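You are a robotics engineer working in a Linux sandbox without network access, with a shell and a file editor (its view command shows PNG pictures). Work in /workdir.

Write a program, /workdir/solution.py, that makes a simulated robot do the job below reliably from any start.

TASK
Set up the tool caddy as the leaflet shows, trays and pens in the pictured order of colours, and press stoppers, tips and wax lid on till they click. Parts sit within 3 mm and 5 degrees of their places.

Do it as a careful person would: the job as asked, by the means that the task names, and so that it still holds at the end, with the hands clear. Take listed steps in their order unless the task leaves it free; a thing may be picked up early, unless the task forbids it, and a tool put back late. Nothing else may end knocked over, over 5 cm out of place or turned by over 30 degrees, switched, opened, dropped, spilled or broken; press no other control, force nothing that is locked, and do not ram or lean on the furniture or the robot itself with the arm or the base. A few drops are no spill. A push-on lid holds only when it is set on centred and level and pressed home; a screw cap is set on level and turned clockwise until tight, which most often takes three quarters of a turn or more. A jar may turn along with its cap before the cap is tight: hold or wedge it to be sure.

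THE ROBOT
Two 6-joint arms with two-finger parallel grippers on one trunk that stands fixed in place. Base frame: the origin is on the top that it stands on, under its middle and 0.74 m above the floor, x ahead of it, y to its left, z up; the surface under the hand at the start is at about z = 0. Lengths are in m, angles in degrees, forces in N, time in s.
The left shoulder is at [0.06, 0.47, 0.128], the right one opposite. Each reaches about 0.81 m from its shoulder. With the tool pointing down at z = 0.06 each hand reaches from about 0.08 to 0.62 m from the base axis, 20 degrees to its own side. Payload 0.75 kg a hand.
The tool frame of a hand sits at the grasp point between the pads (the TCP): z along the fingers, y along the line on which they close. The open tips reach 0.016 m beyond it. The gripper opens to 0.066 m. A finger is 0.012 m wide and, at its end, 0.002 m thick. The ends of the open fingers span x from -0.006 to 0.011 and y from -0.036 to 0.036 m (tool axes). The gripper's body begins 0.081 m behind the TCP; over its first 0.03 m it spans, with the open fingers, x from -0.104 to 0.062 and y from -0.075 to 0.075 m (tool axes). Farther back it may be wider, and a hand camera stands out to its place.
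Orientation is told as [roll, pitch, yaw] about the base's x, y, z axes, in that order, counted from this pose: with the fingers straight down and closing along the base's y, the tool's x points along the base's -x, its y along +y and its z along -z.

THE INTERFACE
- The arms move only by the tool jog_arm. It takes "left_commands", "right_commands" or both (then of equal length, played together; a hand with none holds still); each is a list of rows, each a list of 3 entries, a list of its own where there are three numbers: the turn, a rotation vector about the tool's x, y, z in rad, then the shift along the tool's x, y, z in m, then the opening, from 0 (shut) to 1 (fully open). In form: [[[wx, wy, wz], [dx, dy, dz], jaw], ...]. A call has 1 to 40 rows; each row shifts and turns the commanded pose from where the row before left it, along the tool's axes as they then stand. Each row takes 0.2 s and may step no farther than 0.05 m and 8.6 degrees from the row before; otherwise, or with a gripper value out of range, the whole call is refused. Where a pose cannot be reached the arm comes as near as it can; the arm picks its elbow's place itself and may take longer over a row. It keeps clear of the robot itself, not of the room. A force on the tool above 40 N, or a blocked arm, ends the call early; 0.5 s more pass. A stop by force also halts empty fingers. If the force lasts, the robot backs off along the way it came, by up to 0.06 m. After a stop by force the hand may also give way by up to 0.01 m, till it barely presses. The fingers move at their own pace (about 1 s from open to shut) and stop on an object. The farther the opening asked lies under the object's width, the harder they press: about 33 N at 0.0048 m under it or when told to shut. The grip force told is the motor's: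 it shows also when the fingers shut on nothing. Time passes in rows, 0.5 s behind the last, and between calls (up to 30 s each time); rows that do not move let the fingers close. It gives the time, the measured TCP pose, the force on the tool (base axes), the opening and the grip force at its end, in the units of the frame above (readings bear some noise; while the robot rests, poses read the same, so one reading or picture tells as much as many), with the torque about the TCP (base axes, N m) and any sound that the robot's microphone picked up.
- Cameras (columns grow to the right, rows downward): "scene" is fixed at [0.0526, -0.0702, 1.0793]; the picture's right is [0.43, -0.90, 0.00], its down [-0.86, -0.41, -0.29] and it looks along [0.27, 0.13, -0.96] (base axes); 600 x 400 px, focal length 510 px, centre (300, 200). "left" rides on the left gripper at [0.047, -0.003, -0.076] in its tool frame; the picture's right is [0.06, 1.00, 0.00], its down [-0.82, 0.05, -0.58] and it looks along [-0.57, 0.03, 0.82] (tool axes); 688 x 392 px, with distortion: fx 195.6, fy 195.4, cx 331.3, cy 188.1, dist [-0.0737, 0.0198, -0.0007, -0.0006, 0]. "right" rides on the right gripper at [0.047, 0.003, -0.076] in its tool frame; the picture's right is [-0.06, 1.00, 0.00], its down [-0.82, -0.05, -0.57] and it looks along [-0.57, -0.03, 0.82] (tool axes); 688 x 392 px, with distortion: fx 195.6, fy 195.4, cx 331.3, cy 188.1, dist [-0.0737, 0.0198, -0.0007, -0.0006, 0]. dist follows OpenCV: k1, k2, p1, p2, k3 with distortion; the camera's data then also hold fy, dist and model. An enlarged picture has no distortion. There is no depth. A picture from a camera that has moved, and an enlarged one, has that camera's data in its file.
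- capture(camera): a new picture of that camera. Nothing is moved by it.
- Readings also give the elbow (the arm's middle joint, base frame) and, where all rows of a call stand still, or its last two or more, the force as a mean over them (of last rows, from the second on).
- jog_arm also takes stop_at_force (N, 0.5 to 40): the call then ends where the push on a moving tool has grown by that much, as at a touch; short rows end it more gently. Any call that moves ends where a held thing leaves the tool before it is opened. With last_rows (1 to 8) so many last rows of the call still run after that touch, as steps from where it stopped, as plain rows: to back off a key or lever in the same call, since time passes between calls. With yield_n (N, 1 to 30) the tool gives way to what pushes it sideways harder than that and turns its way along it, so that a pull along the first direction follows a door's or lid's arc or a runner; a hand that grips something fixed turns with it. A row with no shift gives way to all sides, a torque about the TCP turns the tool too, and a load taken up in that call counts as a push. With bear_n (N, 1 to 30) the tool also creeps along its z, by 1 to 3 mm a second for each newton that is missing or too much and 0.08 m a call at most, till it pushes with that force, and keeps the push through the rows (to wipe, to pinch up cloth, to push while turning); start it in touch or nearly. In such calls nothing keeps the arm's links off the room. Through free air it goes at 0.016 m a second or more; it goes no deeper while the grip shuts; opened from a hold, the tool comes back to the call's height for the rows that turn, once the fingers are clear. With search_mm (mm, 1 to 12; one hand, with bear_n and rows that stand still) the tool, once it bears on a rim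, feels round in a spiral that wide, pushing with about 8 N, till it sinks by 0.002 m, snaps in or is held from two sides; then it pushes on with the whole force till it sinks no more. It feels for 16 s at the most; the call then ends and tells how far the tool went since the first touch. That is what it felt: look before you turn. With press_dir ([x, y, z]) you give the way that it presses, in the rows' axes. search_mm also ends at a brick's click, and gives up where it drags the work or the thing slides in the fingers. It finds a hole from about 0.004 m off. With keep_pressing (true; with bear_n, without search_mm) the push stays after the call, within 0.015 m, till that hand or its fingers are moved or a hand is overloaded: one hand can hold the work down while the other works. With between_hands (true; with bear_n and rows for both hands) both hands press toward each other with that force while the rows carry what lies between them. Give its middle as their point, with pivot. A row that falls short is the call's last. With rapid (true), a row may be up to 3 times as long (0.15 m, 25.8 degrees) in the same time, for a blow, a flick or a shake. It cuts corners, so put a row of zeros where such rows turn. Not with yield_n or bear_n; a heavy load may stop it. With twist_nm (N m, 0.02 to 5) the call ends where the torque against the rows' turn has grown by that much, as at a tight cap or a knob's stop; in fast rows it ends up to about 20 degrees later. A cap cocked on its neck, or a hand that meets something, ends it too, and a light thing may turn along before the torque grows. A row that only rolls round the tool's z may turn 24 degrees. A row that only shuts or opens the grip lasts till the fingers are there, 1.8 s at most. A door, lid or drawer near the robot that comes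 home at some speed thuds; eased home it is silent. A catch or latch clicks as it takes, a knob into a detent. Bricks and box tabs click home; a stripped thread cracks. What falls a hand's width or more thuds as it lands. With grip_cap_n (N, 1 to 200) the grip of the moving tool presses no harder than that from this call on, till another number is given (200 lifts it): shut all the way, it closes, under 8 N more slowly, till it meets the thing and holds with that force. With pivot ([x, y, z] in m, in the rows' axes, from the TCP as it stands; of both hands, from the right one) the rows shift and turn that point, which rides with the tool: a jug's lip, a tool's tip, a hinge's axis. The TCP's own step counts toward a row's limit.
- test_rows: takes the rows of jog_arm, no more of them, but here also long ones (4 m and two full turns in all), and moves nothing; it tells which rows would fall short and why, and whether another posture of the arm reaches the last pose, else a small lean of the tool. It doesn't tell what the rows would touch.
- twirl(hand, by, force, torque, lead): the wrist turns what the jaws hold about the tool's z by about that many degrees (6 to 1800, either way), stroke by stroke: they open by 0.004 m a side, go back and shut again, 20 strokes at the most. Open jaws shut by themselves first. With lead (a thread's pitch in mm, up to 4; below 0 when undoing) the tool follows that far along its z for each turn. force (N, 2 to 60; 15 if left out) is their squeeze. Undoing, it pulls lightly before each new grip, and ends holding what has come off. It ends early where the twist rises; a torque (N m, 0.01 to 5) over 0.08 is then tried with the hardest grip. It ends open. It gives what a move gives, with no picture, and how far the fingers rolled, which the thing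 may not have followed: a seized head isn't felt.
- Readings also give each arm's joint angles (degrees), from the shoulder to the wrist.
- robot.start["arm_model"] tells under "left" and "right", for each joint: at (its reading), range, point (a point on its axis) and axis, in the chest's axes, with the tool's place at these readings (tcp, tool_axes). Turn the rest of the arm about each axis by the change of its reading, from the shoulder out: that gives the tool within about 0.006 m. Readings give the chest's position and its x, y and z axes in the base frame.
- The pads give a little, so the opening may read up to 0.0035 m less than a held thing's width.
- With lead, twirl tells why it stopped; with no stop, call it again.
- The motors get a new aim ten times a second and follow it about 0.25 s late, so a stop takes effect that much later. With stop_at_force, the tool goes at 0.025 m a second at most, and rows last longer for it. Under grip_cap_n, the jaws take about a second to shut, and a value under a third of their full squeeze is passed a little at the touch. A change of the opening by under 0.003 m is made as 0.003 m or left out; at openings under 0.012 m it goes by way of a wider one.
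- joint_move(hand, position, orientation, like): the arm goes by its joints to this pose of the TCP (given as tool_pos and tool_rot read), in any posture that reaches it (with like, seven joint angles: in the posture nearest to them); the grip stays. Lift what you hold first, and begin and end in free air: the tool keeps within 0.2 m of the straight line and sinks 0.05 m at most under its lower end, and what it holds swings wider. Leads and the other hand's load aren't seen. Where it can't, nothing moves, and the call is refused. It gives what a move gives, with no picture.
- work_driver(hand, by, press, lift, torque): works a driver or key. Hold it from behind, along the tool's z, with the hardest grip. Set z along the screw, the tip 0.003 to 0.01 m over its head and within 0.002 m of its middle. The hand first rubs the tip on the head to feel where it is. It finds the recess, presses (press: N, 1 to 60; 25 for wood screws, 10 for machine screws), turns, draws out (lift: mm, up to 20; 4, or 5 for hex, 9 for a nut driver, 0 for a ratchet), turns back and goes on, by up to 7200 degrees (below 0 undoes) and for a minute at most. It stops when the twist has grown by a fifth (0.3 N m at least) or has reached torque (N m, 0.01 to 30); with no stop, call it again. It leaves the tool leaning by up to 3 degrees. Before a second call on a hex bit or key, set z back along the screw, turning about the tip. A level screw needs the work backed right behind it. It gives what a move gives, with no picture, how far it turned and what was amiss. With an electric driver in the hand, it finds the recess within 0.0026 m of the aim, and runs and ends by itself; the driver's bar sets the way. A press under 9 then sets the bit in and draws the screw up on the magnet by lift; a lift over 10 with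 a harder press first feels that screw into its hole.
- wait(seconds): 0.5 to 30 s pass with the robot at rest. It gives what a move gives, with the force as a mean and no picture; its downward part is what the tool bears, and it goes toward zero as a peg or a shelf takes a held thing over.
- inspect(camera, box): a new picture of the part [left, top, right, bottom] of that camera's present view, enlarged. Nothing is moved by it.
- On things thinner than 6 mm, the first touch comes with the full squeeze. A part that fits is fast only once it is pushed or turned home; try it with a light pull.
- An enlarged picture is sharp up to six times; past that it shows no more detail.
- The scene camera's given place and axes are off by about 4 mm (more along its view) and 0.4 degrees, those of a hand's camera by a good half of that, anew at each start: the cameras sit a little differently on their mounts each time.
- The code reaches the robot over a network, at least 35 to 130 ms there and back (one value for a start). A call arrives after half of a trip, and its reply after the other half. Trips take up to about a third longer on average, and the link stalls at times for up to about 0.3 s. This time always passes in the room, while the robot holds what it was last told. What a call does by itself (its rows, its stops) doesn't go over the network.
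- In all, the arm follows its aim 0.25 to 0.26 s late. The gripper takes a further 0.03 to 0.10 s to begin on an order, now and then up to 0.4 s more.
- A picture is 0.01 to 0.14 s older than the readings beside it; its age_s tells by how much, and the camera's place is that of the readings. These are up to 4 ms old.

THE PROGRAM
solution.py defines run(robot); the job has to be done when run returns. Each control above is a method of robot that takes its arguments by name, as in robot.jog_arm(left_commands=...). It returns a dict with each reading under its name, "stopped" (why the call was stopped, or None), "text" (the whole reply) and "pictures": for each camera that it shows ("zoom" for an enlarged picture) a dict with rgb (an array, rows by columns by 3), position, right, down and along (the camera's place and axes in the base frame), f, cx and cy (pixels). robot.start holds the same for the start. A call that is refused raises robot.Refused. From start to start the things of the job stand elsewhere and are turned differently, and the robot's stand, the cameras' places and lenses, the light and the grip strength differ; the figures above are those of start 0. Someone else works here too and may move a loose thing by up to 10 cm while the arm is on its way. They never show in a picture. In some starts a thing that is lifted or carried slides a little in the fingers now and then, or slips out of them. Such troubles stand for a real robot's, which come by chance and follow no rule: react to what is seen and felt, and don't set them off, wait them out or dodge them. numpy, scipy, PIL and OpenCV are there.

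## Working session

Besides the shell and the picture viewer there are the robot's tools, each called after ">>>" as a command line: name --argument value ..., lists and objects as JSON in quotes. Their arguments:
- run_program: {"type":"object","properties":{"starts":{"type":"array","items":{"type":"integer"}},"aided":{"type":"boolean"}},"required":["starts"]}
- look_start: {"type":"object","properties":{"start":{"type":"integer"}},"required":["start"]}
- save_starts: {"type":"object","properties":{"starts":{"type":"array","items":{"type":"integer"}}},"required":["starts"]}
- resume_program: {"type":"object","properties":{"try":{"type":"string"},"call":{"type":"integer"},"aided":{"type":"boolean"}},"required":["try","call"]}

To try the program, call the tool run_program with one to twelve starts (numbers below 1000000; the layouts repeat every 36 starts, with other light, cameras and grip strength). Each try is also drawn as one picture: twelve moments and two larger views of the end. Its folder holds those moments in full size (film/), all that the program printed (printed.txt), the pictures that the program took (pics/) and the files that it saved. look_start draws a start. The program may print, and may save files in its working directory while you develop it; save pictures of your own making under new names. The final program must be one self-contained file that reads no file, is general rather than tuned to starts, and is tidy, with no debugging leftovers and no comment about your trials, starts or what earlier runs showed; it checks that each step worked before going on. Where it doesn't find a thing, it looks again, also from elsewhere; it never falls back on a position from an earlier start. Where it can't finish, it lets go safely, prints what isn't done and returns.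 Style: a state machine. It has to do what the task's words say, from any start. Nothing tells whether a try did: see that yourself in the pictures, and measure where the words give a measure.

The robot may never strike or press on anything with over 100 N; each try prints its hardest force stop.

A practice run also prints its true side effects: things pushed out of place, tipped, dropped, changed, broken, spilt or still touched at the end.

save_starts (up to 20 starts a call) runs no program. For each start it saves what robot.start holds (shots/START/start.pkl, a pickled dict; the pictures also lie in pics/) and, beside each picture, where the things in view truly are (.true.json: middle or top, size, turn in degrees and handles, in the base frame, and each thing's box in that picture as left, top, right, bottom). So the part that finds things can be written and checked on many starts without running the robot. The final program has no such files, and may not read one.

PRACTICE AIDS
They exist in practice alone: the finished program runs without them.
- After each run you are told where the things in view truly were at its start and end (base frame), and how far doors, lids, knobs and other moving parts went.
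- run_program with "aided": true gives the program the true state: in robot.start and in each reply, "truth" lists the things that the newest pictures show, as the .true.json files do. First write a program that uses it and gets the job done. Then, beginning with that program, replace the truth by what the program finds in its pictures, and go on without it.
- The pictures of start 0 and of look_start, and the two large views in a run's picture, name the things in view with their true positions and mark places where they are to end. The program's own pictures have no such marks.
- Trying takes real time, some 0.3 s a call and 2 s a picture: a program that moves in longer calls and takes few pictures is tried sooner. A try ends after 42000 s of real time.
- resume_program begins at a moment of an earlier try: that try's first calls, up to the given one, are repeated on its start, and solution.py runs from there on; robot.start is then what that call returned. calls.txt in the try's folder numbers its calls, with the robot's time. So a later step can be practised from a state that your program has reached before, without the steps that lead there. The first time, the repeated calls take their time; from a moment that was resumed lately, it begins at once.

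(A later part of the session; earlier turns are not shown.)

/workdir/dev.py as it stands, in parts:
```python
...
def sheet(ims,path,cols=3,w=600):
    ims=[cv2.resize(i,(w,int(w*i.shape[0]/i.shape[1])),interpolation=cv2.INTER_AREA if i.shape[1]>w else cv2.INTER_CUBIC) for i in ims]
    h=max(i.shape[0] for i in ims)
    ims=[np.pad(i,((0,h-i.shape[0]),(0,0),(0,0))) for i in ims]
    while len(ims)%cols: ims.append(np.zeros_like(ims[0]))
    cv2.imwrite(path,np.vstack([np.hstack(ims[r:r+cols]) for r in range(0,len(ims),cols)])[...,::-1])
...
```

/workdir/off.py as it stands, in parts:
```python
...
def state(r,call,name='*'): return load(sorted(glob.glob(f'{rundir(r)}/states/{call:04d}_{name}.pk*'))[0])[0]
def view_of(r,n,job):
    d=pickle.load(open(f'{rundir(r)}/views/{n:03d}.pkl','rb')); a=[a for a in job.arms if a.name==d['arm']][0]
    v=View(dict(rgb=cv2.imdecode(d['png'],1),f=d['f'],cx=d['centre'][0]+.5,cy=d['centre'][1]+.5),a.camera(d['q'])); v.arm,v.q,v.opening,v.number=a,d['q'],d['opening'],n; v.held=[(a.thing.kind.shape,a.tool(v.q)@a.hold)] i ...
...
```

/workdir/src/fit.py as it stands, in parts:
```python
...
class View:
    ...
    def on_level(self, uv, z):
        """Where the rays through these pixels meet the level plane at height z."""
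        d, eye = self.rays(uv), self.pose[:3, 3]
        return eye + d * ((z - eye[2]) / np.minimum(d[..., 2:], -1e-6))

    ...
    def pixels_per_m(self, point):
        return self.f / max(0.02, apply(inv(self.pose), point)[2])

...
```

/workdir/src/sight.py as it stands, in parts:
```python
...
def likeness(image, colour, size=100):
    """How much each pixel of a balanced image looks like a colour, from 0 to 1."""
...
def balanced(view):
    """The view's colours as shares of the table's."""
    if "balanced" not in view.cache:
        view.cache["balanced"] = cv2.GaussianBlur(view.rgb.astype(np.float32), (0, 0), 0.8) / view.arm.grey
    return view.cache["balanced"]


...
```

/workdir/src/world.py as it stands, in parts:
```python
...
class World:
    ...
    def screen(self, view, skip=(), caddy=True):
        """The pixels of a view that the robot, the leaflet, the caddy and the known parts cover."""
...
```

```bash
cd /workdir && cat src/job.py; cat devrun.py; cat off.py; cat dg.py; cat rs.py; cat fv.py; cat ed.py; cat tr.sh
```

```text
from look import *

# ------------------------------------------------------------------ the job

MOST_SETBACKS = 8
PUSHES = (5, 10, 15, 20, 25, 29, 33, 37)
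OVER_SEAT = 0.025


class Job:
    """The state machine: each state does one step, checks it, and gives the next state."""

    def __init__(self, robot):
        self.arms = [Arm(robot, "left"), Arm(robot, "right")]
        self.world = World(self.arms)
        self.lookout = Lookout(self.world)
        self.views = self.thing = self.grasp = self.target = None
        self.to_seat = False
        self.tries = self.clicks = self.setbacks = self.reviews = 0

    @property
    def arm(self):
        return self.grasp.arm

    # Getting ready

    def start(self):
        for arm in self.arms:
            arm.reset(arm.parking)
        return self.survey

    def survey(self):
        self.views = self.lookout.sweep()
        self.world.caddy = self.lookout.rough_caddies(self.views)[0]
        return self.calibrate

    def calibrate(self):
        for arm in self.arms[::-1]:
            self.lookout.calibrate(arm, (0.36, 0.42), 0.29, 4)
        if not self.lookout.calibrated(2):
            raise Setback("the caddy can't be made out")
        self.lookout.find_leaflet(self.views)
        self.world.margin = TRAVEL_MARGIN
        for arm in self.arms:
            self.lookout.calibrate(arm, (0.22, 0.3), 0.12, 4)
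        if not self.lookout.calibrated(5):
            raise Setback("the caddy can't be made out")
        self.lookout.find_leaflet(self.views)
        trace("zeros", *[a.zeros / RAD for a in self.arms], "caddy", self.world.caddy[:2, 3] * 1000)
        return self.read_leaflet

    def read_leaflet(self):
        tray_colours, pen_colours = self.lookout.read_orders()
        trays = [Thing(TRAY, colour, seat) for colour, seat in zip(tray_colours, TRAY_SEATS)]
        pens = [Thing(PEN, colour, seat) for colour, seat in zip(pen_colours, PEN_SEATS)]
        pot = Thing(POT, "wax", POT_SEAT)
        self.world.things = (trays + [Thing(STOPPER, "yellow", STOPPER_SEAT, tray) for tray in trays]
                             + [pot, Thing(LID, "red", LID_SEAT, pot)]
                             + pens + [Thing(TIP, "white", TIP_SEAT, pen) for pen in pens])
        self.lookout.find_parts(self.views)
        self.world.map_clutter(self.views, self.lookout.rough_caddies(self.views))
        self.views = None
        return self.choose

    # Taking a part

    def choose(self):
        """Takes the parts in the leaflet's order; one that the pens would wall in is moved aside before them."""
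        for thing in self.world.things:
            thing.given_up |= bool(thing.host and thing.host.given_up)
        left = [t for t in self.world.things if t.open]
        self.thing = left[0] if left else None
        if not left:
            return self.review
        if self.thing.kind is PEN:
            self.thing = next((t for t in left[1:] if t.T is not None and not t.moves and Planner(self.world, t).walled_in()), self.thing)
        return self.locate

    def locate(self):
        return self.plan if self.thing.T is not None and self.lookout.examine(self.thing) else self.search

    def search(self):
        self.lookout.find_caddy()
        self.lookout.find_parts(self.lookout.sweep())
        raise Setback("it was not where it was thought to be")

    def plan(self):
        planner = Planner(self.world, self.thing)
        self.grasp, self.target, self.to_seat = planner.choose(planner.picks())
        trace("plan", self.arm.name, self.to_seat, self.grasp.width * 1000, (self.thing.T @ self.grasp.G)[2, :3], (self.target @ self.grasp.G)[2, :3])
        return self.pick

    def take(self):
        """Closes the hand on the part."""
        thing, grasp, arm = self.thing, self.grasp, self.arm
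        self.world.travel(arm, shifted(thing.T @ grasp.G, grasp.way), grasp.width + grasp.spare)
        fit = self.lookout.lying(arm, thing)
        if fit.score < GOOD_FIT or gap(fit.T, thing.T)[0] > 0.006:
            raise Setback("it has moved")
        roll = offset_of(thing.T, fit.T)[5] * (thing.kind is TIP)
        tool = fit.T @ pose(rz(-roll)) @ grasp.G
        thing.T = fit.T
        arm.move(shifted(tool, 0.012 * unit(grasp.way)))
        arm.settle(tool, FINGER_END, 0.0008, 4)
        arm.grip(max(0.0, grasp.width - 0.012))
        trace("width", arm.width * 1000, arm.reply[arm.name + "_grip_force"])
        if not self.gripping():
            raise Setback("the fingers didn't close on it")
        self.clicks = arm.clicks
        aside = apply(inv(arm.tool()) @ tool, FINGER_END)[1]
        arm.thing, arm.hold = thing, shifted(inv(arm.tool()) @ thing.T, -aside * Y)
        return tool

    def gripping(self):
        return -0.005 < self.arm.width - self.grasp.width < 0.002

    def pick(self):
        self.arm.move(shifted(self.take(), self.grasp.way))
        self.tries = 0
        if not self.lookout.held(self.arm, doubt=0.001):
            raise Setback("it doesn't sit in the hand as it should")
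        return self.carry if self.to_seat else self.set_down

    def set_down(self):
        arm, thing = self.arm, self.thing
        planner = Planner(self.world, thing)
        way = planner.approach(self.grasp, self.target, LET_GO, planner.now)
        self.world.travel(arm, shifted(self.target, HOVER * Z if way is None else way) @ inv(arm.hold))
        self.lookout.held(arm)
        tool = self.target @ inv(arm.hold)
        arm.settle(shifted(tool, 0.004 * Z), FINGER_END, 0.001, 2)
        arm.move(tool, free=False)
        self.let_go(HOVER * Z if way is None else way)
        thing.T = thing.kind.resting(thing.kind.levelled(thing.T[:3, :3]), thing.middle)
        thing.moves += 1
        if thing.moves > 4:
            raise Setback("moving it doesn't bring it nearer to its place")
        return self.choose

    def let_go(self, way):
        arm = self.arm
        self.thing.T = arm.tool() @ arm.hold
        arm.grip(self.grasp.width + LET_GO)
        arm.thing = None
        arm.move(shifted(arm.tool(), way))

    # Putting it in its place

    def aim(self):
        """The part's pose in its seat, in the turn that is nearest to the planned one."""
        self.target = self.thing.kind.nearest(self.world.place_of(self.thing), self.target)
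        return self.target

    def over_seat(self):
        return shifted(self.aim(), (self.thing.kind.sink + OVER_SEAT) * Z) @ inv(self.arm.hold)

    def carry(self):
        self.world.travel(self.arm, self.over_seat())
        return self.align

    def align(self):
        """Measures the hold and the seat from just above it."""
        arm, thing, world, lookout = self.arm, self.thing, self.world, self.lookout
        if not lookout.held(arm):
            raise Setback("it doesn't sit in the hand as it should")
        if gap(arm.tool(), self.over_seat())[1] > 6 * RAD:
            return self.replan
        seen = lookout.caddy_in(arm.look(apply(world.caddy, CADDY.corners)), 0.003)
        view = arm.look(apply(self.aim(), level(circle(0.045, count=8), thing.kind.sink)))
        if not lookout.caddy_in(view, 0.001) and not seen:
            before = world.caddy
            lookout.find_caddy()
            self.tries += 1
            if gap(before, world.caddy)[0] > 0.003 or self.tries < 2:
                return self.replan
            raise Setback("its seat can't be seen")
        if thing.host:
            lookout.host_in(view, thing.host)
        return self.insert

    def miss(self):
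        """Where the held part's foot is against its seat, in the seat's axes."""
        miss = offset_of(self.target, self.arm.tool() @ self.arm.hold)
        trace("miss", miss[:3] * 1000, miss[3:] / RAD, "force", self.arm.force)
        return miss

    def insert(self):
        arm, kind = self.arm, self.thing.kind
        self.target = shifted(self.aim(), 0.0008 * (self.tries > 1) * unit(np.r_[self.world.random.normal(size=2), 0]))
        first, *rest = [T @ inv(arm.hold) for T in entry(kind, self.target, inv(arm.hold))]
        arm.move(shifted(first, 0.004 * Z))
        arm.settle(first, arm.hold[:3, 3], kind.slack)
        for tool in rest:
            arm.move(tool, step=0.003, free=False)
            trace_call(self.miss())
        return self.press

    def push(self, force):
        """Pushes the held part on along its seat's axis; gives how far it still has to go."""
        axis = self.target[:3, 2]
        self.arm.bear(shifted(self.target, (self.miss()[2] - 0.0015) * axis) @ inv(self.arm.hold),
                      self.arm.hold[:3, 3], -force * axis)
        return self.miss()[2]

    def press(self):
        arm, thing, kind = self.arm, self.thing, self.thing.kind
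        left = self.miss()[2]
        for force in PUSHES if kind.clicks else (4,):
            if arm.clicks > self.clicks or np.linalg.norm(arm.force) > 33:
                break
            left = self.push(force)
            if force >= 10 and left > kind.sink - 0.001:
                break
        thing.clicked = arm.clicks > self.clicks
        arm.ease()
        if thing.clicked if kind.clicks else left < (0.006 if kind is PEN else 0.003):
            self.let_go((kind.sink + 0.03) * Z)
            return self.check
        arm.move(self.over_seat())
        self.tries += 1
        if self.tries > 3:
            raise Setback("it doesn't go home")
        return self.align

    def check(self):
        """Looks at a part that was let go in its seat."""
        thing, kind, world = self.thing, self.thing.kind, self.world
        if thing.clicked:
            thing.T = world.place_of(thing) @ pose(rz(heading((inv(world.place_of(thing)) @ thing.T)[:3, 0])))
        fit = self.lookout.in_place(thing)
        seat = world.place_of(thing)
        miss = offset_of(kind.nearest(seat, fit.T), fit.T)
        thing.T, thing.seated = fit.T, False
        if fit.score < (FAIR_FIT if thing.clicked else GOOD_FIT):
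            thing.clicked = False
            raise Setback("it is not in its seat")
        if not thing.clicked and (miss[2] > (0.008 if kind is PEN else 0.0035) or np.linalg.norm(miss[3:5]) > 5 * RAD):
            thing.setbacks += 1
            return self.plan if thing.setbacks < MOST_SETBACKS else self.recover
        thing.seated = True
        aside = np.clip((inv(seat) @ fit.T)[:2, 3], -0.0005, 0.0005)
        thing.T = seat @ pose(rz(miss[5] if kind is TIP else 0), np.r_[aside, 0])
        return self.turn if kind is TIP and abs(miss[5]) > 2.5 * RAD and thing.turns < 3 else self.choose

    def turn(self):
        """Takes a seated tip again and turns it, with its pen, till its blade lies as the leaflet shows."""
        thing = self.thing
        thing.turns += 1
        picks = [g for _, g in Planner(self.world, thing).picks() if abs(g.G[2, 1]) < 0.5]
        if not picks:
            raise Setback("no grasp turns it")
        self.grasp, before = picks[0], thing.T
        self.take()
        turn = heading(thing.kind.nearest(self.world.place_of(thing), before)[:3, 0]) - heading(before[:3, 0])
        self.arm.move(self.arm.tool() @ self.arm.hold @ pose(rz(wrap(turn))) @ inv(self.arm.hold), rows=5, free=False)
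        self.let_go(self.grasp.way)
        return self.check

    def review(self):
        """Looks over the whole caddy; what isn't in its place is done again."""
        self.reviews += 1
        doubtful = self.lookout.doubtful() if self.reviews < 4 else []
        for thing in doubtful:
            if self.lookout.in_place(thing).score < FAIR_FIT:
                thing.seated = thing.clicked = False
        return self.choose if any(t.open for t in self.world.things) else self.finish

    # After a setback

    def replan(self):
        """Finds a new way for the part that the hand holds: to its seat, or after many tries to the table."""
        arm, thing = self.arm, self.thing
        may_seat = self.lookout.held(arm) and self.tries < 3 and thing.open
        thing.T = arm.tool() @ arm.hold
        grasp = Grasp(arm, inv(arm.hold), self.grasp.width, 0.0)
        planner = Planner(self.world, thing)
        self.grasp, self.target, self.to_seat = planner.choose([(0.0, grasp)], may_seat)
        return self.carry if self.to_seat else self.set_down

    def recover(self):
        """Frees the arms, and goes on with what the hand holds or by looking again."""
        thing, world = self.thing, self.world
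        for arm in self.arms:
            if arm.thing and (thing.seated or thing.kind.clicks and arm.clicks > self.clicks):
                return self.release
            if arm.thing and (not self.gripping() or "left" in str(arm.reply["stopped"]).split()[1:]):
                thing.T = thing.kind.resting(thing.kind.rests[0][0], apply(arm.tool(), FINGER_END))
                arm.thing = None
            if not arm.thing and arm.width < 0.05 and arm.astray | (arm.reply[arm.name + "_grip_force"] > 5):
                arm.aim = arm.q.copy() if arm.astray else arm.aim
                arm.grip(arm.width + 0.012)
                arm.astray = True
            if arm.astray:
                arm.regain()
        if thing is None:
            return self.finish if self.setbacks > 3 else self.review if world.things else self.start
        thing.given_up = thing.setbacks >= MOST_SETBACKS and not thing.seated
        return self.replan if self.grasp and self.arm.thing else self.choose

    def release(self):
        """Lets go of a part that has clicked home, though the move was cut short."""
        arm = self.arm
        if arm.astray:
            arm.aim, arm.push, arm.astray = arm.q.copy(), 0.0, False
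            arm.move(self.aim() @ inv(arm.hold), step=0.003)
        self.thing.clicked = True
        self.let_go((self.thing.kind.sink + 0.03) * Z)
        arm.reset(arm.q)
        return self.check

    def setback(self, why):
        """Counts a setback against the part in hand, or against the job as a whole."""
        counted = self.thing or self
        counted.setbacks += 1
        print(f"{self.thing.name if self.thing else 'job'}: {why}")
        if counted.setbacks < MOST_SETBACKS + 3:
            return self.recover
        return self.abandon if counted.setbacks < MOST_SETBACKS + 6 and self.thing else None

    def abandon(self):
        """Gives the part up: lowers it on what is under it, and lets go."""
        self.thing.given_up = True
        for arm in self.arms:
            if arm.astray:
                arm.regain()
            if arm.thing:
                arm.move(self.world.lowest(arm), free=False)
                self.let_go(HOVER * Z)
        return self.choose

    def finish(self):
        self.thing = None
        for arm in self.arms:
            self.world.park(arm)
        return None

    def report(self):
        left = [t.name for t in self.world.things if not t.seated]
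        print("Nothing is done." if not self.world.things else "Not done: " + ", ".join(left) if left else "The caddy is set up.")


def run(robot):
    job = Job(robot)
    state = job.start
    while state:
        try:
            state = state()
        except (Setback, robot.Refused) as why:
            state = job.setback(why)
    job.report()
"""dev harness: traces, checkpoints and resuming"""
import sys,os,pickle,glob,time,traceback,json
sys.path.insert(0,'/workdir/src')
import cv2; cv2.setNumThreads(1)
import tracing, job as J, parts
from job import *
np.set_printoptions(precision=2,suppress=True,linewidth=200)
class Proxy:
    def __init__(s,robot): s.r=robot; s.Refused=robot.Refused; s.start=robot.start; s.n=0; s.t=robot.start.get('t',0); s.last=robot.start
    def __getattr__(s,name):
        f=getattr(s.r,name)
        def call(**k):
            s.n+=1; r=f(**k)
            if 't' in r and 'left_tool_pos' in r: s.t=r['t']; s.last=r; s.moved=s.n
            if r.get('truth'): tracing.ON['truth']=r['truth']
            return r
        return call
NAMED={k:v for k,v in vars(parts).items() if isinstance(v,Kind)}
class Out(pickle.Pickler):
    def persistent_id(s,o):
        if isinstance(o,Proxy): return 'robot'
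        if isinstance(o,Kind): return [k for k,v in NAMED.items() if v is o][0]
class In(pickle.Unpickler):
    robot=None
    def persistent_load(s,i): return s.robot if i=='robot' else NAMED[i]
def save(job,state,p):
    os.makedirs('states',exist_ok=True)
    for v in job.views or []: v.cache={}
    job.world.hands={}
    for a in job.arms: a.reply={k:v for k,v in a.reply.items() if k!='pictures'}
    Out(open(f'states/{p.n:04d}_{state.__name__}.pkl','wb')).dump((job,state.__name__,p.n,tracing.ON['n']))
def load(path,robot=None):
    u=In(open(path,'rb')); u.robot=robot; return u.load()
def run(robot):
    tracing.ON['print']=True; p=Proxy(robot); t0=time.time(); conf=json.load(open('/workdir/conf.json'))
    if conf.get('resume') and robot.start.get('t',1)>0:
        job,name,p.n,tracing.ON['n']=load(conf['resume'],p); state=getattr(job,conf.get('state') or name)
        if conf.get('exec'): exec(conf['exec'])
    else: job=Job(p); state=job.start
    while state:
        save(job,state,p)
        tracing.log(f'[{p.n} t={p.t:.0f} cpu={time.process_time():.0f}] {state.__name__} {job.thing.name if job.thing and state.__name__ in ("locate","insert","check") else ""}')
        if conf.get('stop') and eval(conf['stop']): break
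        try: state=state()
        except Exception as why:
            tracing.log('    SETBACK',job.thing and job.thing.name,why,'at',' < '.join(f'{f.name}:{f.lineno}' for f in traceback.extract_tb(why.__traceback__)[:0:-1]),f'call {p.n}')
            Out(open(f'states/{p.n:04d}_setback.pk','wb')).dump((job,'setback',p.n,tracing.ON['n']))
            if not isinstance(why,(Setback,robot.Refused)): tracing.log(traceback.format_exc()); break
            state=job.setback(why)
            if conf.get('halt') and eval(conf['halt']): break
    job.report()
"""offline replay helpers"""
from devrun import *
from dev import sheet
def rundir(r):
    a=str(r).split(':'); return sorted(glob.glob(f'/workdir/runs/{int(a[0]):03d}_start{a[1] if len(a)>1 else "*"}'))[0]
def state(r,call,name='*'): return load(sorted(glob.glob(f'{rundir(r)}/states/{call:04d}_{name}.pk*'))[0])[0]
def view_of(r,n,job):
    d=pickle.load(open(f'{rundir(r)}/views/{n:03d}.pkl','rb')); a=[a for a in job.arms if a.name==d['arm']][0]
    v=View(dict(rgb=cv2.imdecode(d['png'],1),f=d['f'],cx=d['centre'][0]+.5,cy=d['centre'][1]+.5),a.camera(d['q'])); v.arm,v.q,v.opening,v.number=a,d['q'],d['opening'],n; v.held=[(a.thing.kind.shape,a.tool(v.q)@a.hold)] if a.thing else []; return v
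def scratch():
    import shutil; shutil.rmtree('/workdir/runs/000_start0',ignore_errors=True); os.makedirs('/workdir/runs/000_start0'); os.chdir('/workdir/runs/000_start0'); tracing.ON['print']=True; tracing.log=print
# dg.py RUN[:start]: digest of the notable lines of the traces
import sys,glob,re
a=sys.argv[1].split(':'); low=float(sys.argv[2]) if len(sys.argv)>2 else 0.66
for run in sorted(glob.glob(f'/workdir/runs/{int(a[0]):03d}_start{a[1] if len(a)>1 else "*"}')):
    print('==',run.split('/')[-1]); head=''; shown=None; last=''; who=''
    for l in open(run+'/trace.txt'):
        l=l.rstrip().replace('-of-the-','-').replace(' of the ',' ').replace('    . ',' ')
        if l.startswith('['):
            p=l.split(); st=p[3]; head=f'{p[0][1:]} {st}'
            if st=='locate': who=' '.join(p[4:])
            if st in('turn','search','replan','release','abandon') or (st,last) in(('align','press'),('plan','check')): print(head,'|',who)
            last=st; continue
        m=re.match(r' fit (\S+) (\S+)',l)
        if 'SETBACK' in l or 'Error' in l or 'no way' in l or (l.startswith(' >>') and 'snap' not in l and 'click' not in l) or (m and (float(m[2])<low or 'slid' in m[1] and max(map(abs,map(float,re.findall(r'-?\d+\.\d',l.split('[',1)[1]))))>3)):
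            print(head,l.strip()[:150])
# rs.py RUN CALL [stop expression] [exec]: sets up a resume
import sys,glob,json
run=sorted(glob.glob(f'/workdir/runs/{int(sys.argv[1].split(":")[0]):03d}_start{sys.argv[1].split(":")[1] if ":" in sys.argv[1] else "*"}'))[0]
c=sys.argv[2]; name=None
if ':' in c: c,name=c.split(':')
f=sorted(glob.glob(f'{run}/states/{int(c):04d}_{name or "*"}.pk*'))
print(f)
json.dump(dict(resume=f[0],stop=sys.argv[3] if len(sys.argv)>3 else '',exec=sys.argv[4] if len(sys.argv)>4 else '',state=sys.argv[5] if len(sys.argv)>5 else ''),open('/workdir/conf.json','w'))
# fv.py RUN numbers...: sheet of fit overlays
from dev import *
a=sys.argv[1].split(':'); run=sorted(glob.glob(f'/workdir/runs/{int(a[0]):03d}_start{a[1] if len(a)>1 else "*"}'))[0]
files=[f for n in sys.argv[2:] for f in sorted(glob.glob(f'{run}/fits/{int(n.split("_")[0]):03d}_{n.split("_")[1] if "_" in n else ""}*'))]
ims=[cv2.convertScaleAbs(cv2.imread(f)[...,::-1],alpha=1.25) for f in files]
sheet(ims,'v/a.png',2 if len(ims)<5 else 3,620 if len(ims)<5 else 470); print(ims[0].shape)
def sub(path,a,b,count=1):
    path='/workdir/'+path if '/' in path or path.startswith('dev') else '/workdir/src/'+path
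    s=open(path).read(); assert a in s,(path,a[:60]); open(path,'w').write(s.replace(a,b,count))
def between(path,a,b,new):
    """replace from the start of a up to (not including) b"""
    path='/workdir/src/'+path; s=open(path).read(); i=s.index(a); j=s.index(b,i) if b else len(s); open(path,'w').write(s[:i]+new+s[j:])
#!/bin/bash
# tr.sh RUN[:start] [grep -v pattern]
r=${1%%:*}; s=${1#*:}; [ "$s" = "$1" ] && s='*'
cat /workdir/runs/$(printf %03d $r)_start$s/trace.txt | sed 's/-of-the-/-/; s/ of the / /; s/^    \. / /' | uniq | grep -vE "${2:-^\$}" | cut -c1-${3:-140}
```

View /workdir/v/ref.png

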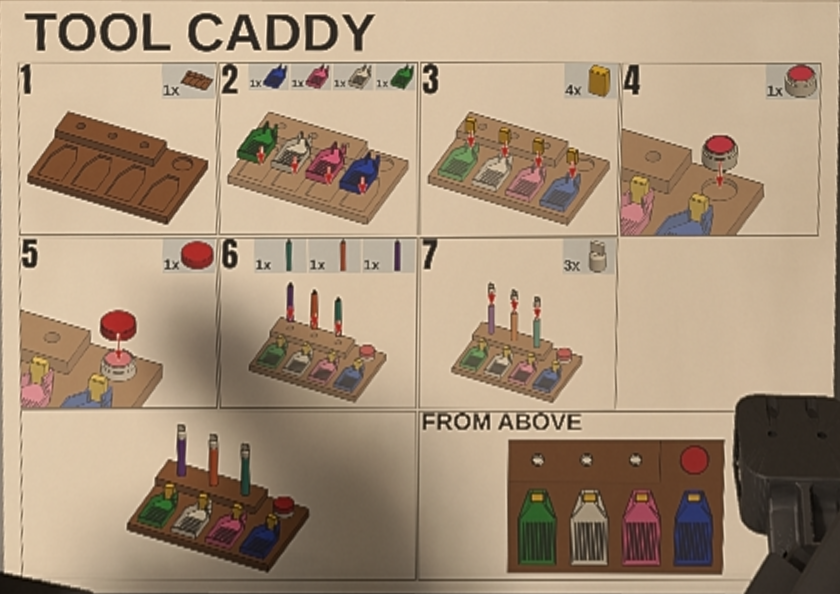

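```bash
cd /workdir && python3 dg.py 27; ls runs; ./tr.sh 27:1 "settle|miss" | sed -n 20,75p
```

```text
== 027_start1
112 search | white tray
112 search SETBACK white tray it was not where it was thought to be at search:85 call 145
477 align | purple pen
593 locate fit 187_examine-tip-orange-pen 0.65 [-1.0 0.4 -0.4][42.0 -4.6 -5.8]
622 turn | tip orange pen
622 turn fit 195_lying-tip-orange-pen 0.58 [0.6 2.6 -1.2][0.2 1.2 -9.1]
622 turn SETBACK tip orange pen it has moved at take:99 < turn:253 call 624
660 review fit 207_seated-tip-orange-pen 0.63 [0.3 3.4 -1.4][8.4 2.0 7.9]
== 027_start2
110 search | white tray
110 search SETBACK white tray it was not where it was thought to be at search:85 call 141
235 locate fit 103_examine-blue-tray 0.63 [-15.7 -3.3 -0.5][0.6 0.1 172.3]
273 pick fit 114_slid-blue-tray 0.80 [1.7 0.5 -3.0][3.5 0.1 -0.0]
296 set_down SETBACK blue tray moving it doesn't bring it nearer to its place at set_down:137 call 303
709 search | tip teal pen
709 search SETBACK tip teal pen it was not where it was thought to be at search:85 call 745
745 search | tip teal pen
745 search SETBACK tip teal pen it was not where it was thought to be at search:85 call 781
781 search | tip teal pen
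781 search SETBACK tip teal pen it was not where it was thought to be at search:85 call 813
825 search | tip teal pen
825 search SETBACK tip teal pen it was not where it was thought to be at search:85 call 861
000_start0
002_start1
004_start13
005_start13
006_start13
007_start13
008_start13
009_start13
010_start0
010_start3
010_start5
011_start0
011_start1
012_start0
013_start0
013_start1
013_start2
013_start4
014_start0
014_start1
014_start2
014_start3
014_start4
014_start5
014_start6
014_start7
015_start0
016_start0
017_start0
018_start0
019_start0
020_start0
021_start0
022_start0
023_start0
024_start0
025_start0
026_start0
027_start1
027_start2
 fit 040_calibrate 0.95 [-0.1 0.3 -0.0][0.1 0.0 0.0]
 leaflet 0.68 [514.7 -9.1 4.0]
 zeros [-0.4 0.1 0.0 2.3 -2.8 0.2] [-0.1 0.2 0.0 -1.4 -1.0 1.9] caddy [383.6 -60.5]
[69 t=122 cpu=7] read_leaflet 
 orders 41 (['green', 'white', 'pink', 'blue'], np.float32(1.0)) (['purple', 'orange', 'teal'], np.float32(1.0))
 found tray green 2.13@0.239,0.181
 found tray white 1.83@0.169,0.317
 found tray pink 2.15@0.389,0.288
 found tray blue 2.05@0.152,-0.027 1.72@0.178,-0.008
 found stopper yellow 2.17@0.426,0.204 2.16@0.364,0.139 2.15@0.318,0.240 1.98@0.456,0.362
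 found wax pot wax 2.17@0.135,-0.108
 found lid red 2.11@0.169,0.046 1.62@0.291,0.638
 found pen purple 2.11@0.226,-0.359
 found pen orange 2.08@0.166,-0.282
 found pen teal 2.11@0.196,-0.322
 found tip white 1.96@0.375,-0.431 1.95@0.354,-0.298 1.81@0.216,-0.111 1.77@0.153,0.339 1.69@-0.027,0.405 1.64@0.186,0.300 1.62@0.117,-0.386
[71 t=130 cpu=14] choose 
[71 t=130 cpu=14] locate green tray
 examine green tray 42 2.14/0.93
 fit 042_examine-green-tray 0.93 [0.8 0.9 0.3][0.5 0.0 0.2]
[73 t=140 cpu=15] plan 
 plan left True 45.20 [0.0 0.0 -1.0] [-0.0 0.0 -1.0]
[73 t=140 cpu=15] pick 
 fit 043_lying-green-tray 0.93 [-1.0 -1.0 -0.4][-0.9 -0.4 -0.2]
 width 43.60 32.60
 fit 044_held-green-tray 0.95 [0.1 0.2 0.1][0.4 0.5 0.2]
[84 t=159 cpu=15] carry 
[85 t=162 cpu=15] align 
 fit 045_held-green-tray 0.95 [-0.1 0.0 0.0][0.1 0.1 0.0]
 fit 046_caddy 0.95 [-0.5 0.2 -0.3][0.0 -0.0 -0.1]
 fit 047_caddy 0.98 [0.1 0.0 -0.3][0.1 -0.0 0.1]
[88 t=162 cpu=16] insert green tray
[94 t=170 cpu=16] press 
[98 t=176 cpu=16] check green tray
 fit 048_caddy 0.96 [0.2 0.0 0.1][-0.0 0.1 -0.0]
 fit 048_seated-green-tray 0.92 [0.5 -0.6 -0.1][-0.1 0.1 0.2]
[100 t=179 cpu=16] choose 
[100 t=179 cpu=16] locate white tray
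 examine white tray 49
 examine white tray 50 1.81/0.96
 fit 050_examine-white-tray 0.96 [-0.5 -0.1 0.0][-0.0 0.1 -0.2]
 examine white tray 51
 examine white tray 52
 examine white tray 53 1.59/0.78
 fit 053_examine-white-tray 0.78 [14.9 8.2 22.5][44.3 -78.6 -2.1]
 examine white tray 54
[112 t=198 cpu=18] search 
 fit 055_find-caddy 0.94 [0.1 -0.6 0.5][-0.2 -0.1 0.0]
 found tray white 1.65@0.170,0.326
 found tray pink 2.09@0.389,0.288
 found tray blue 1.94@0.152,-0.028
 found stopper yellow 2.17@0.425,0.204 2.16@0.364,0.139 2.15@0.319,0.241 2.10@0.456,0.360
 found wax pot wax 2.16@0.136,-0.108 1.57@0.377,0.259
 found lid red 2.09@0.169,0.046 1.75@0.134,-0.109 1.62@0.291,0.636
 found pen purple 2.15@0.226,-0.359
 found pen orange 2.05@0.166,-0.282
```

```bash
cd /workdir && cat > t14.py <<'E'
from off import *
def dbg(r,call,ns):
    job=state(r,call,'locate'); th=job.thing; ims=[]
    for n in ns:
        v=view_of(r,n,job); mask=job.world.screen(v,[th])
        scale=v.pixels_per_m(v.on_level([v.width/2,v.height/2],0))
        like=likeness(balanced(v),th.colour,max(0.06,4*th.kind.half.max())*scale)
        im=v.rgb.copy(); im2=np.dstack([like*255,like*255,mask*255]).astype(np.uint8)
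        ims+= [im,im2]
        print(n,scale,v.rgb.shape)
    return ims
ims=dbg('27:1',100,[49,51])+dbg('27:2',709-12,[]) if False else dbg('27:1',100,[49,51,52])
sheet(ims,'v/a.png',2,600)
E
python3 t14.py; ./tr.sh 27:2 "settle|miss" | grep -n -A12 "locate tip teal" | head -60
```

```text
49 2463.747216566624 (389, 688, 3)
51 2485.734218469487 (389, 688, 3)
52 1388.3330764334378 (389, 688, 3)
370:[526 t=804 cpu=49] locate tip teal pen
371- examine tip teal pen 173 1.84/0.17
372- fit 173_examine-tip-teal-pen 0.87 [0.3 0.6 0.7][140.4 44.6 -1.0]
373-[528 t=807 cpu=49] plan 
374- plan right False 14.00 [0.3 -0.0 -1.0] [0.3 -0.0 -1.0]
375-[528 t=807 cpu=50] pick 
376- fit 174_lying-tip-teal-pen 0.79 [0.6 -0.6 -0.5][-3.1 -1.2 0.3]
377- width 13.00 33.00
378- fit 175_held-tip-teal-pen 0.88 [-0.0 0.1 0.2][8.7 2.8 0.2]
379-[538 t=825 cpu=50] set_down 
380- fit 176_held-tip-teal-pen 0.83 [0.0 0.0 -0.1][-2.1 0.5 -0.1]
381-[544 t=838 cpu=50] choose 
382-[544 t=838 cpu=50] locate purple pen
--
486:[681 t=1040 cpu=58] locate tip teal pen
487- examine tip teal pen 212 1.80/0.12
488- fit 212_examine-tip-teal-pen 0.85 [0.4 1.8 0.3][163.2 -28.5 -0.2]
489-[683 t=1042 cpu=58] plan 
490- plan right False 14.00 [0.7 0.0 -0.7] [-0.7 0.0 -0.7]
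491-[683 t=1042 cpu=60] pick 
492- fit 213_lying-tip-teal-pen 0.85 [-0.5 -0.3 0.1][-0.5 -0.1 0.3]
493- width 13.00 33.90
494- fit 214_held-tip-teal-pen 0.83 [-0.0 0.1 -0.3][1.9 -0.2 -1.0]
495-[690 t=1052 cpu=60] set_down 
496- fit 215_held-tip-teal-pen 0.81 [-0.1 -0.0 0.1][-0.1 0.4 -0.1]
497-[697 t=1065 cpu=60] choose 
498:[697 t=1065 cpu=60] locate tip teal pen
499- examine tip teal pen 216
500- examine tip teal pen 217 1.32/0.04
501- examine tip teal pen 218 1.65/0.02
502- fit 218_examine-tip-teal-pen 0.84 [0.4 0.5 -0.0][-0.3 -0.5 1.1]
503- examine tip teal pen 219
504- examine tip teal pen 220
505- examine tip teal pen 221
506-[709 t=1084 cpu=61] search 
507- fit 222_find-caddy 0.85 [1.0 -0.8 -0.2][-0.2 -0.0 -0.1]
508- found tip white
509-    SETBACK tip teal pen it was not where it was thought to be at search:85 call 745
510-[745 t=1121 cpu=64] recover 
--
512:[745 t=1121 cpu=64] locate tip teal pen
513-[745 t=1121 cpu=64] search 
514- fit 247_find-caddy 0.87 [-0.3 -0.1 -0.4][-0.3 -0.1 0.1]
515- found tip white
516-    SETBACK tip teal pen it was not where it was thought to be at search:85 call 781
517-[781 t=1159 cpu=66] recover 
518-[781 t=1159 cpu=66] choose 
519:[781 t=1159 cpu=66] locate tip teal pen
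520-[781 t=1159 cpu=66] search 
521- fit 272_find-caddy 0.87 [0.1 0.8 0.4][-0.3 -0.2 -0.1]
522- found tip white 1.64@0.323,-0.200
523-    SETBACK tip teal pen it was not where it was thought to be at search:85 call 813
524-[813 t=1195 cpu=68] recover 
525-[813 t=1195 cpu=68] choose 
526:[813 t=1195 cpu=68] locate tip teal pen
527- examine tip teal pen 294 1.44/0.01
528- examine tip teal pen 295
529- examine tip teal pen 296 1.67/0.07
530- fit 296_examine-tip-teal-pen 0.85 [0.0 0.9 0.0][-0.1 0.5 -1.7]
531- examine tip teal pen 297
```

View /workdir/v/a.png

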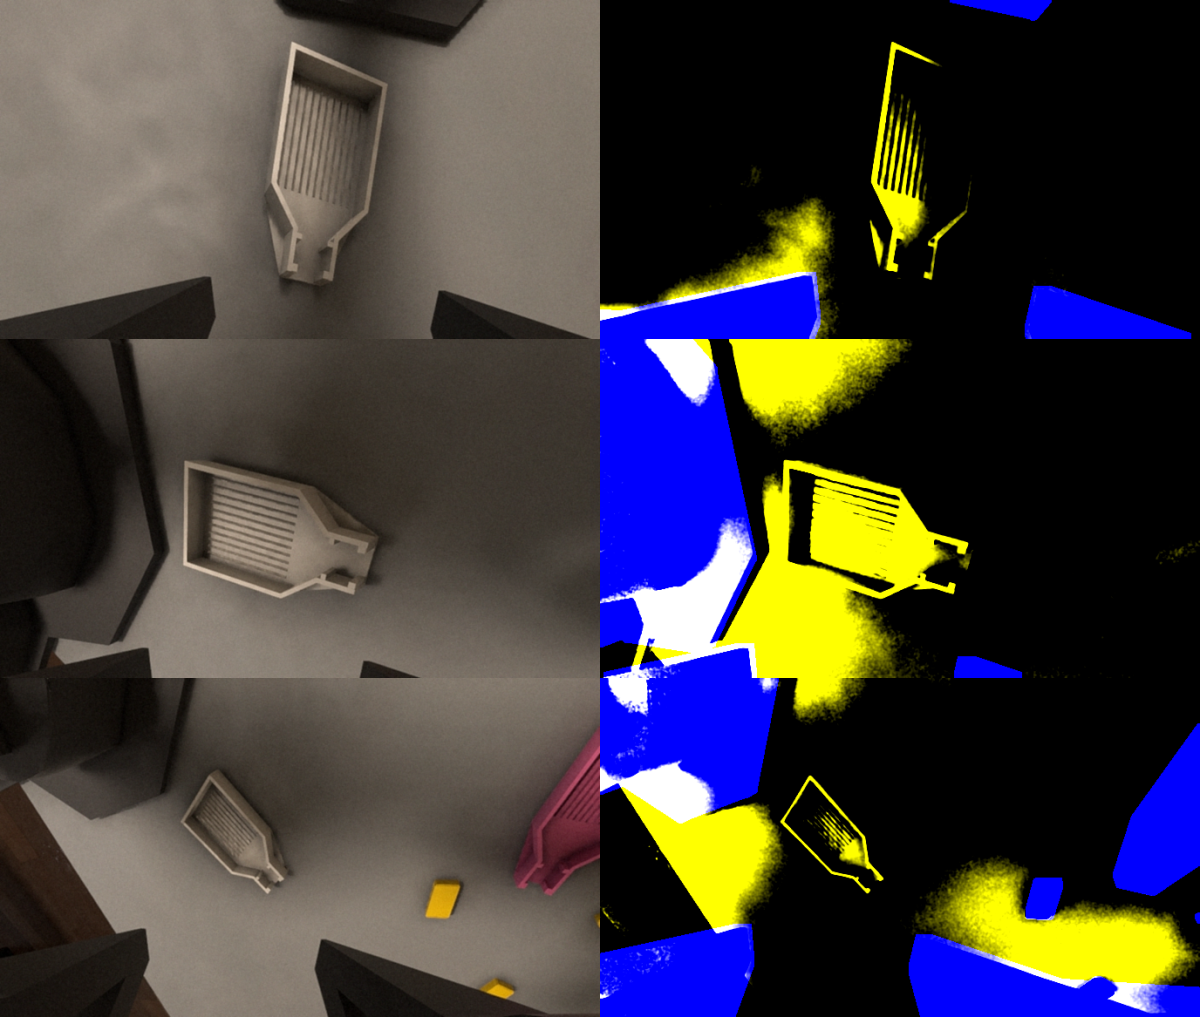

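```bash
cd /workdir && cat > t14.py <<'E'
from off import *
def white(image,size):
    hue,sat,value=hsv(image)
    k=cv2.getStructuringElement(cv2.MORPH_ELLIPSE,(15,15))
    shrink=max(1.0,size/15)
    small=cv2.resize(value,None,fx=1/shrink,fy=1/shrink,interpolation=cv2.INTER_AREA)
    k=cv2.getStructuringElement(cv2.MORPH_ELLIPSE,(int(size/shrink)|1,)*2)
    back=cv2.resize(cv2.morphologyEx(small,cv2.MORPH_OPEN,k),value.shape[::-1])
    return value/(back+0.02),sat
def dbg(r,call,ns,size):
    job=state(r,call,'locate'); th=job.thing; ims=[]
    for n in ns:
        v=view_of(r,n,job); mask=job.world.screen(v,[th])
        scale=v.pixels_per_m(v.on_level([v.width/2,v.height/2],0))
        ims.append(v.rgb.copy())
        for s in size:
            ratio,sat=white(balanced(v),s*scale)
            ims.append(cv2.applyColorMap(np.clip((ratio-1)*400,0,255).astype(np.uint8),cv2.COLORMAP_JET)[...,::-1])
    return ims
ims=dbg('27:1',100,[49,51,52],(0.012,0.055))+dbg('27:2',697,[216,219,220],(0.012,0.022))
sheet(ims,'v/a.png',3,440)
E
python3 t14.py
```

```text
(no output)
```

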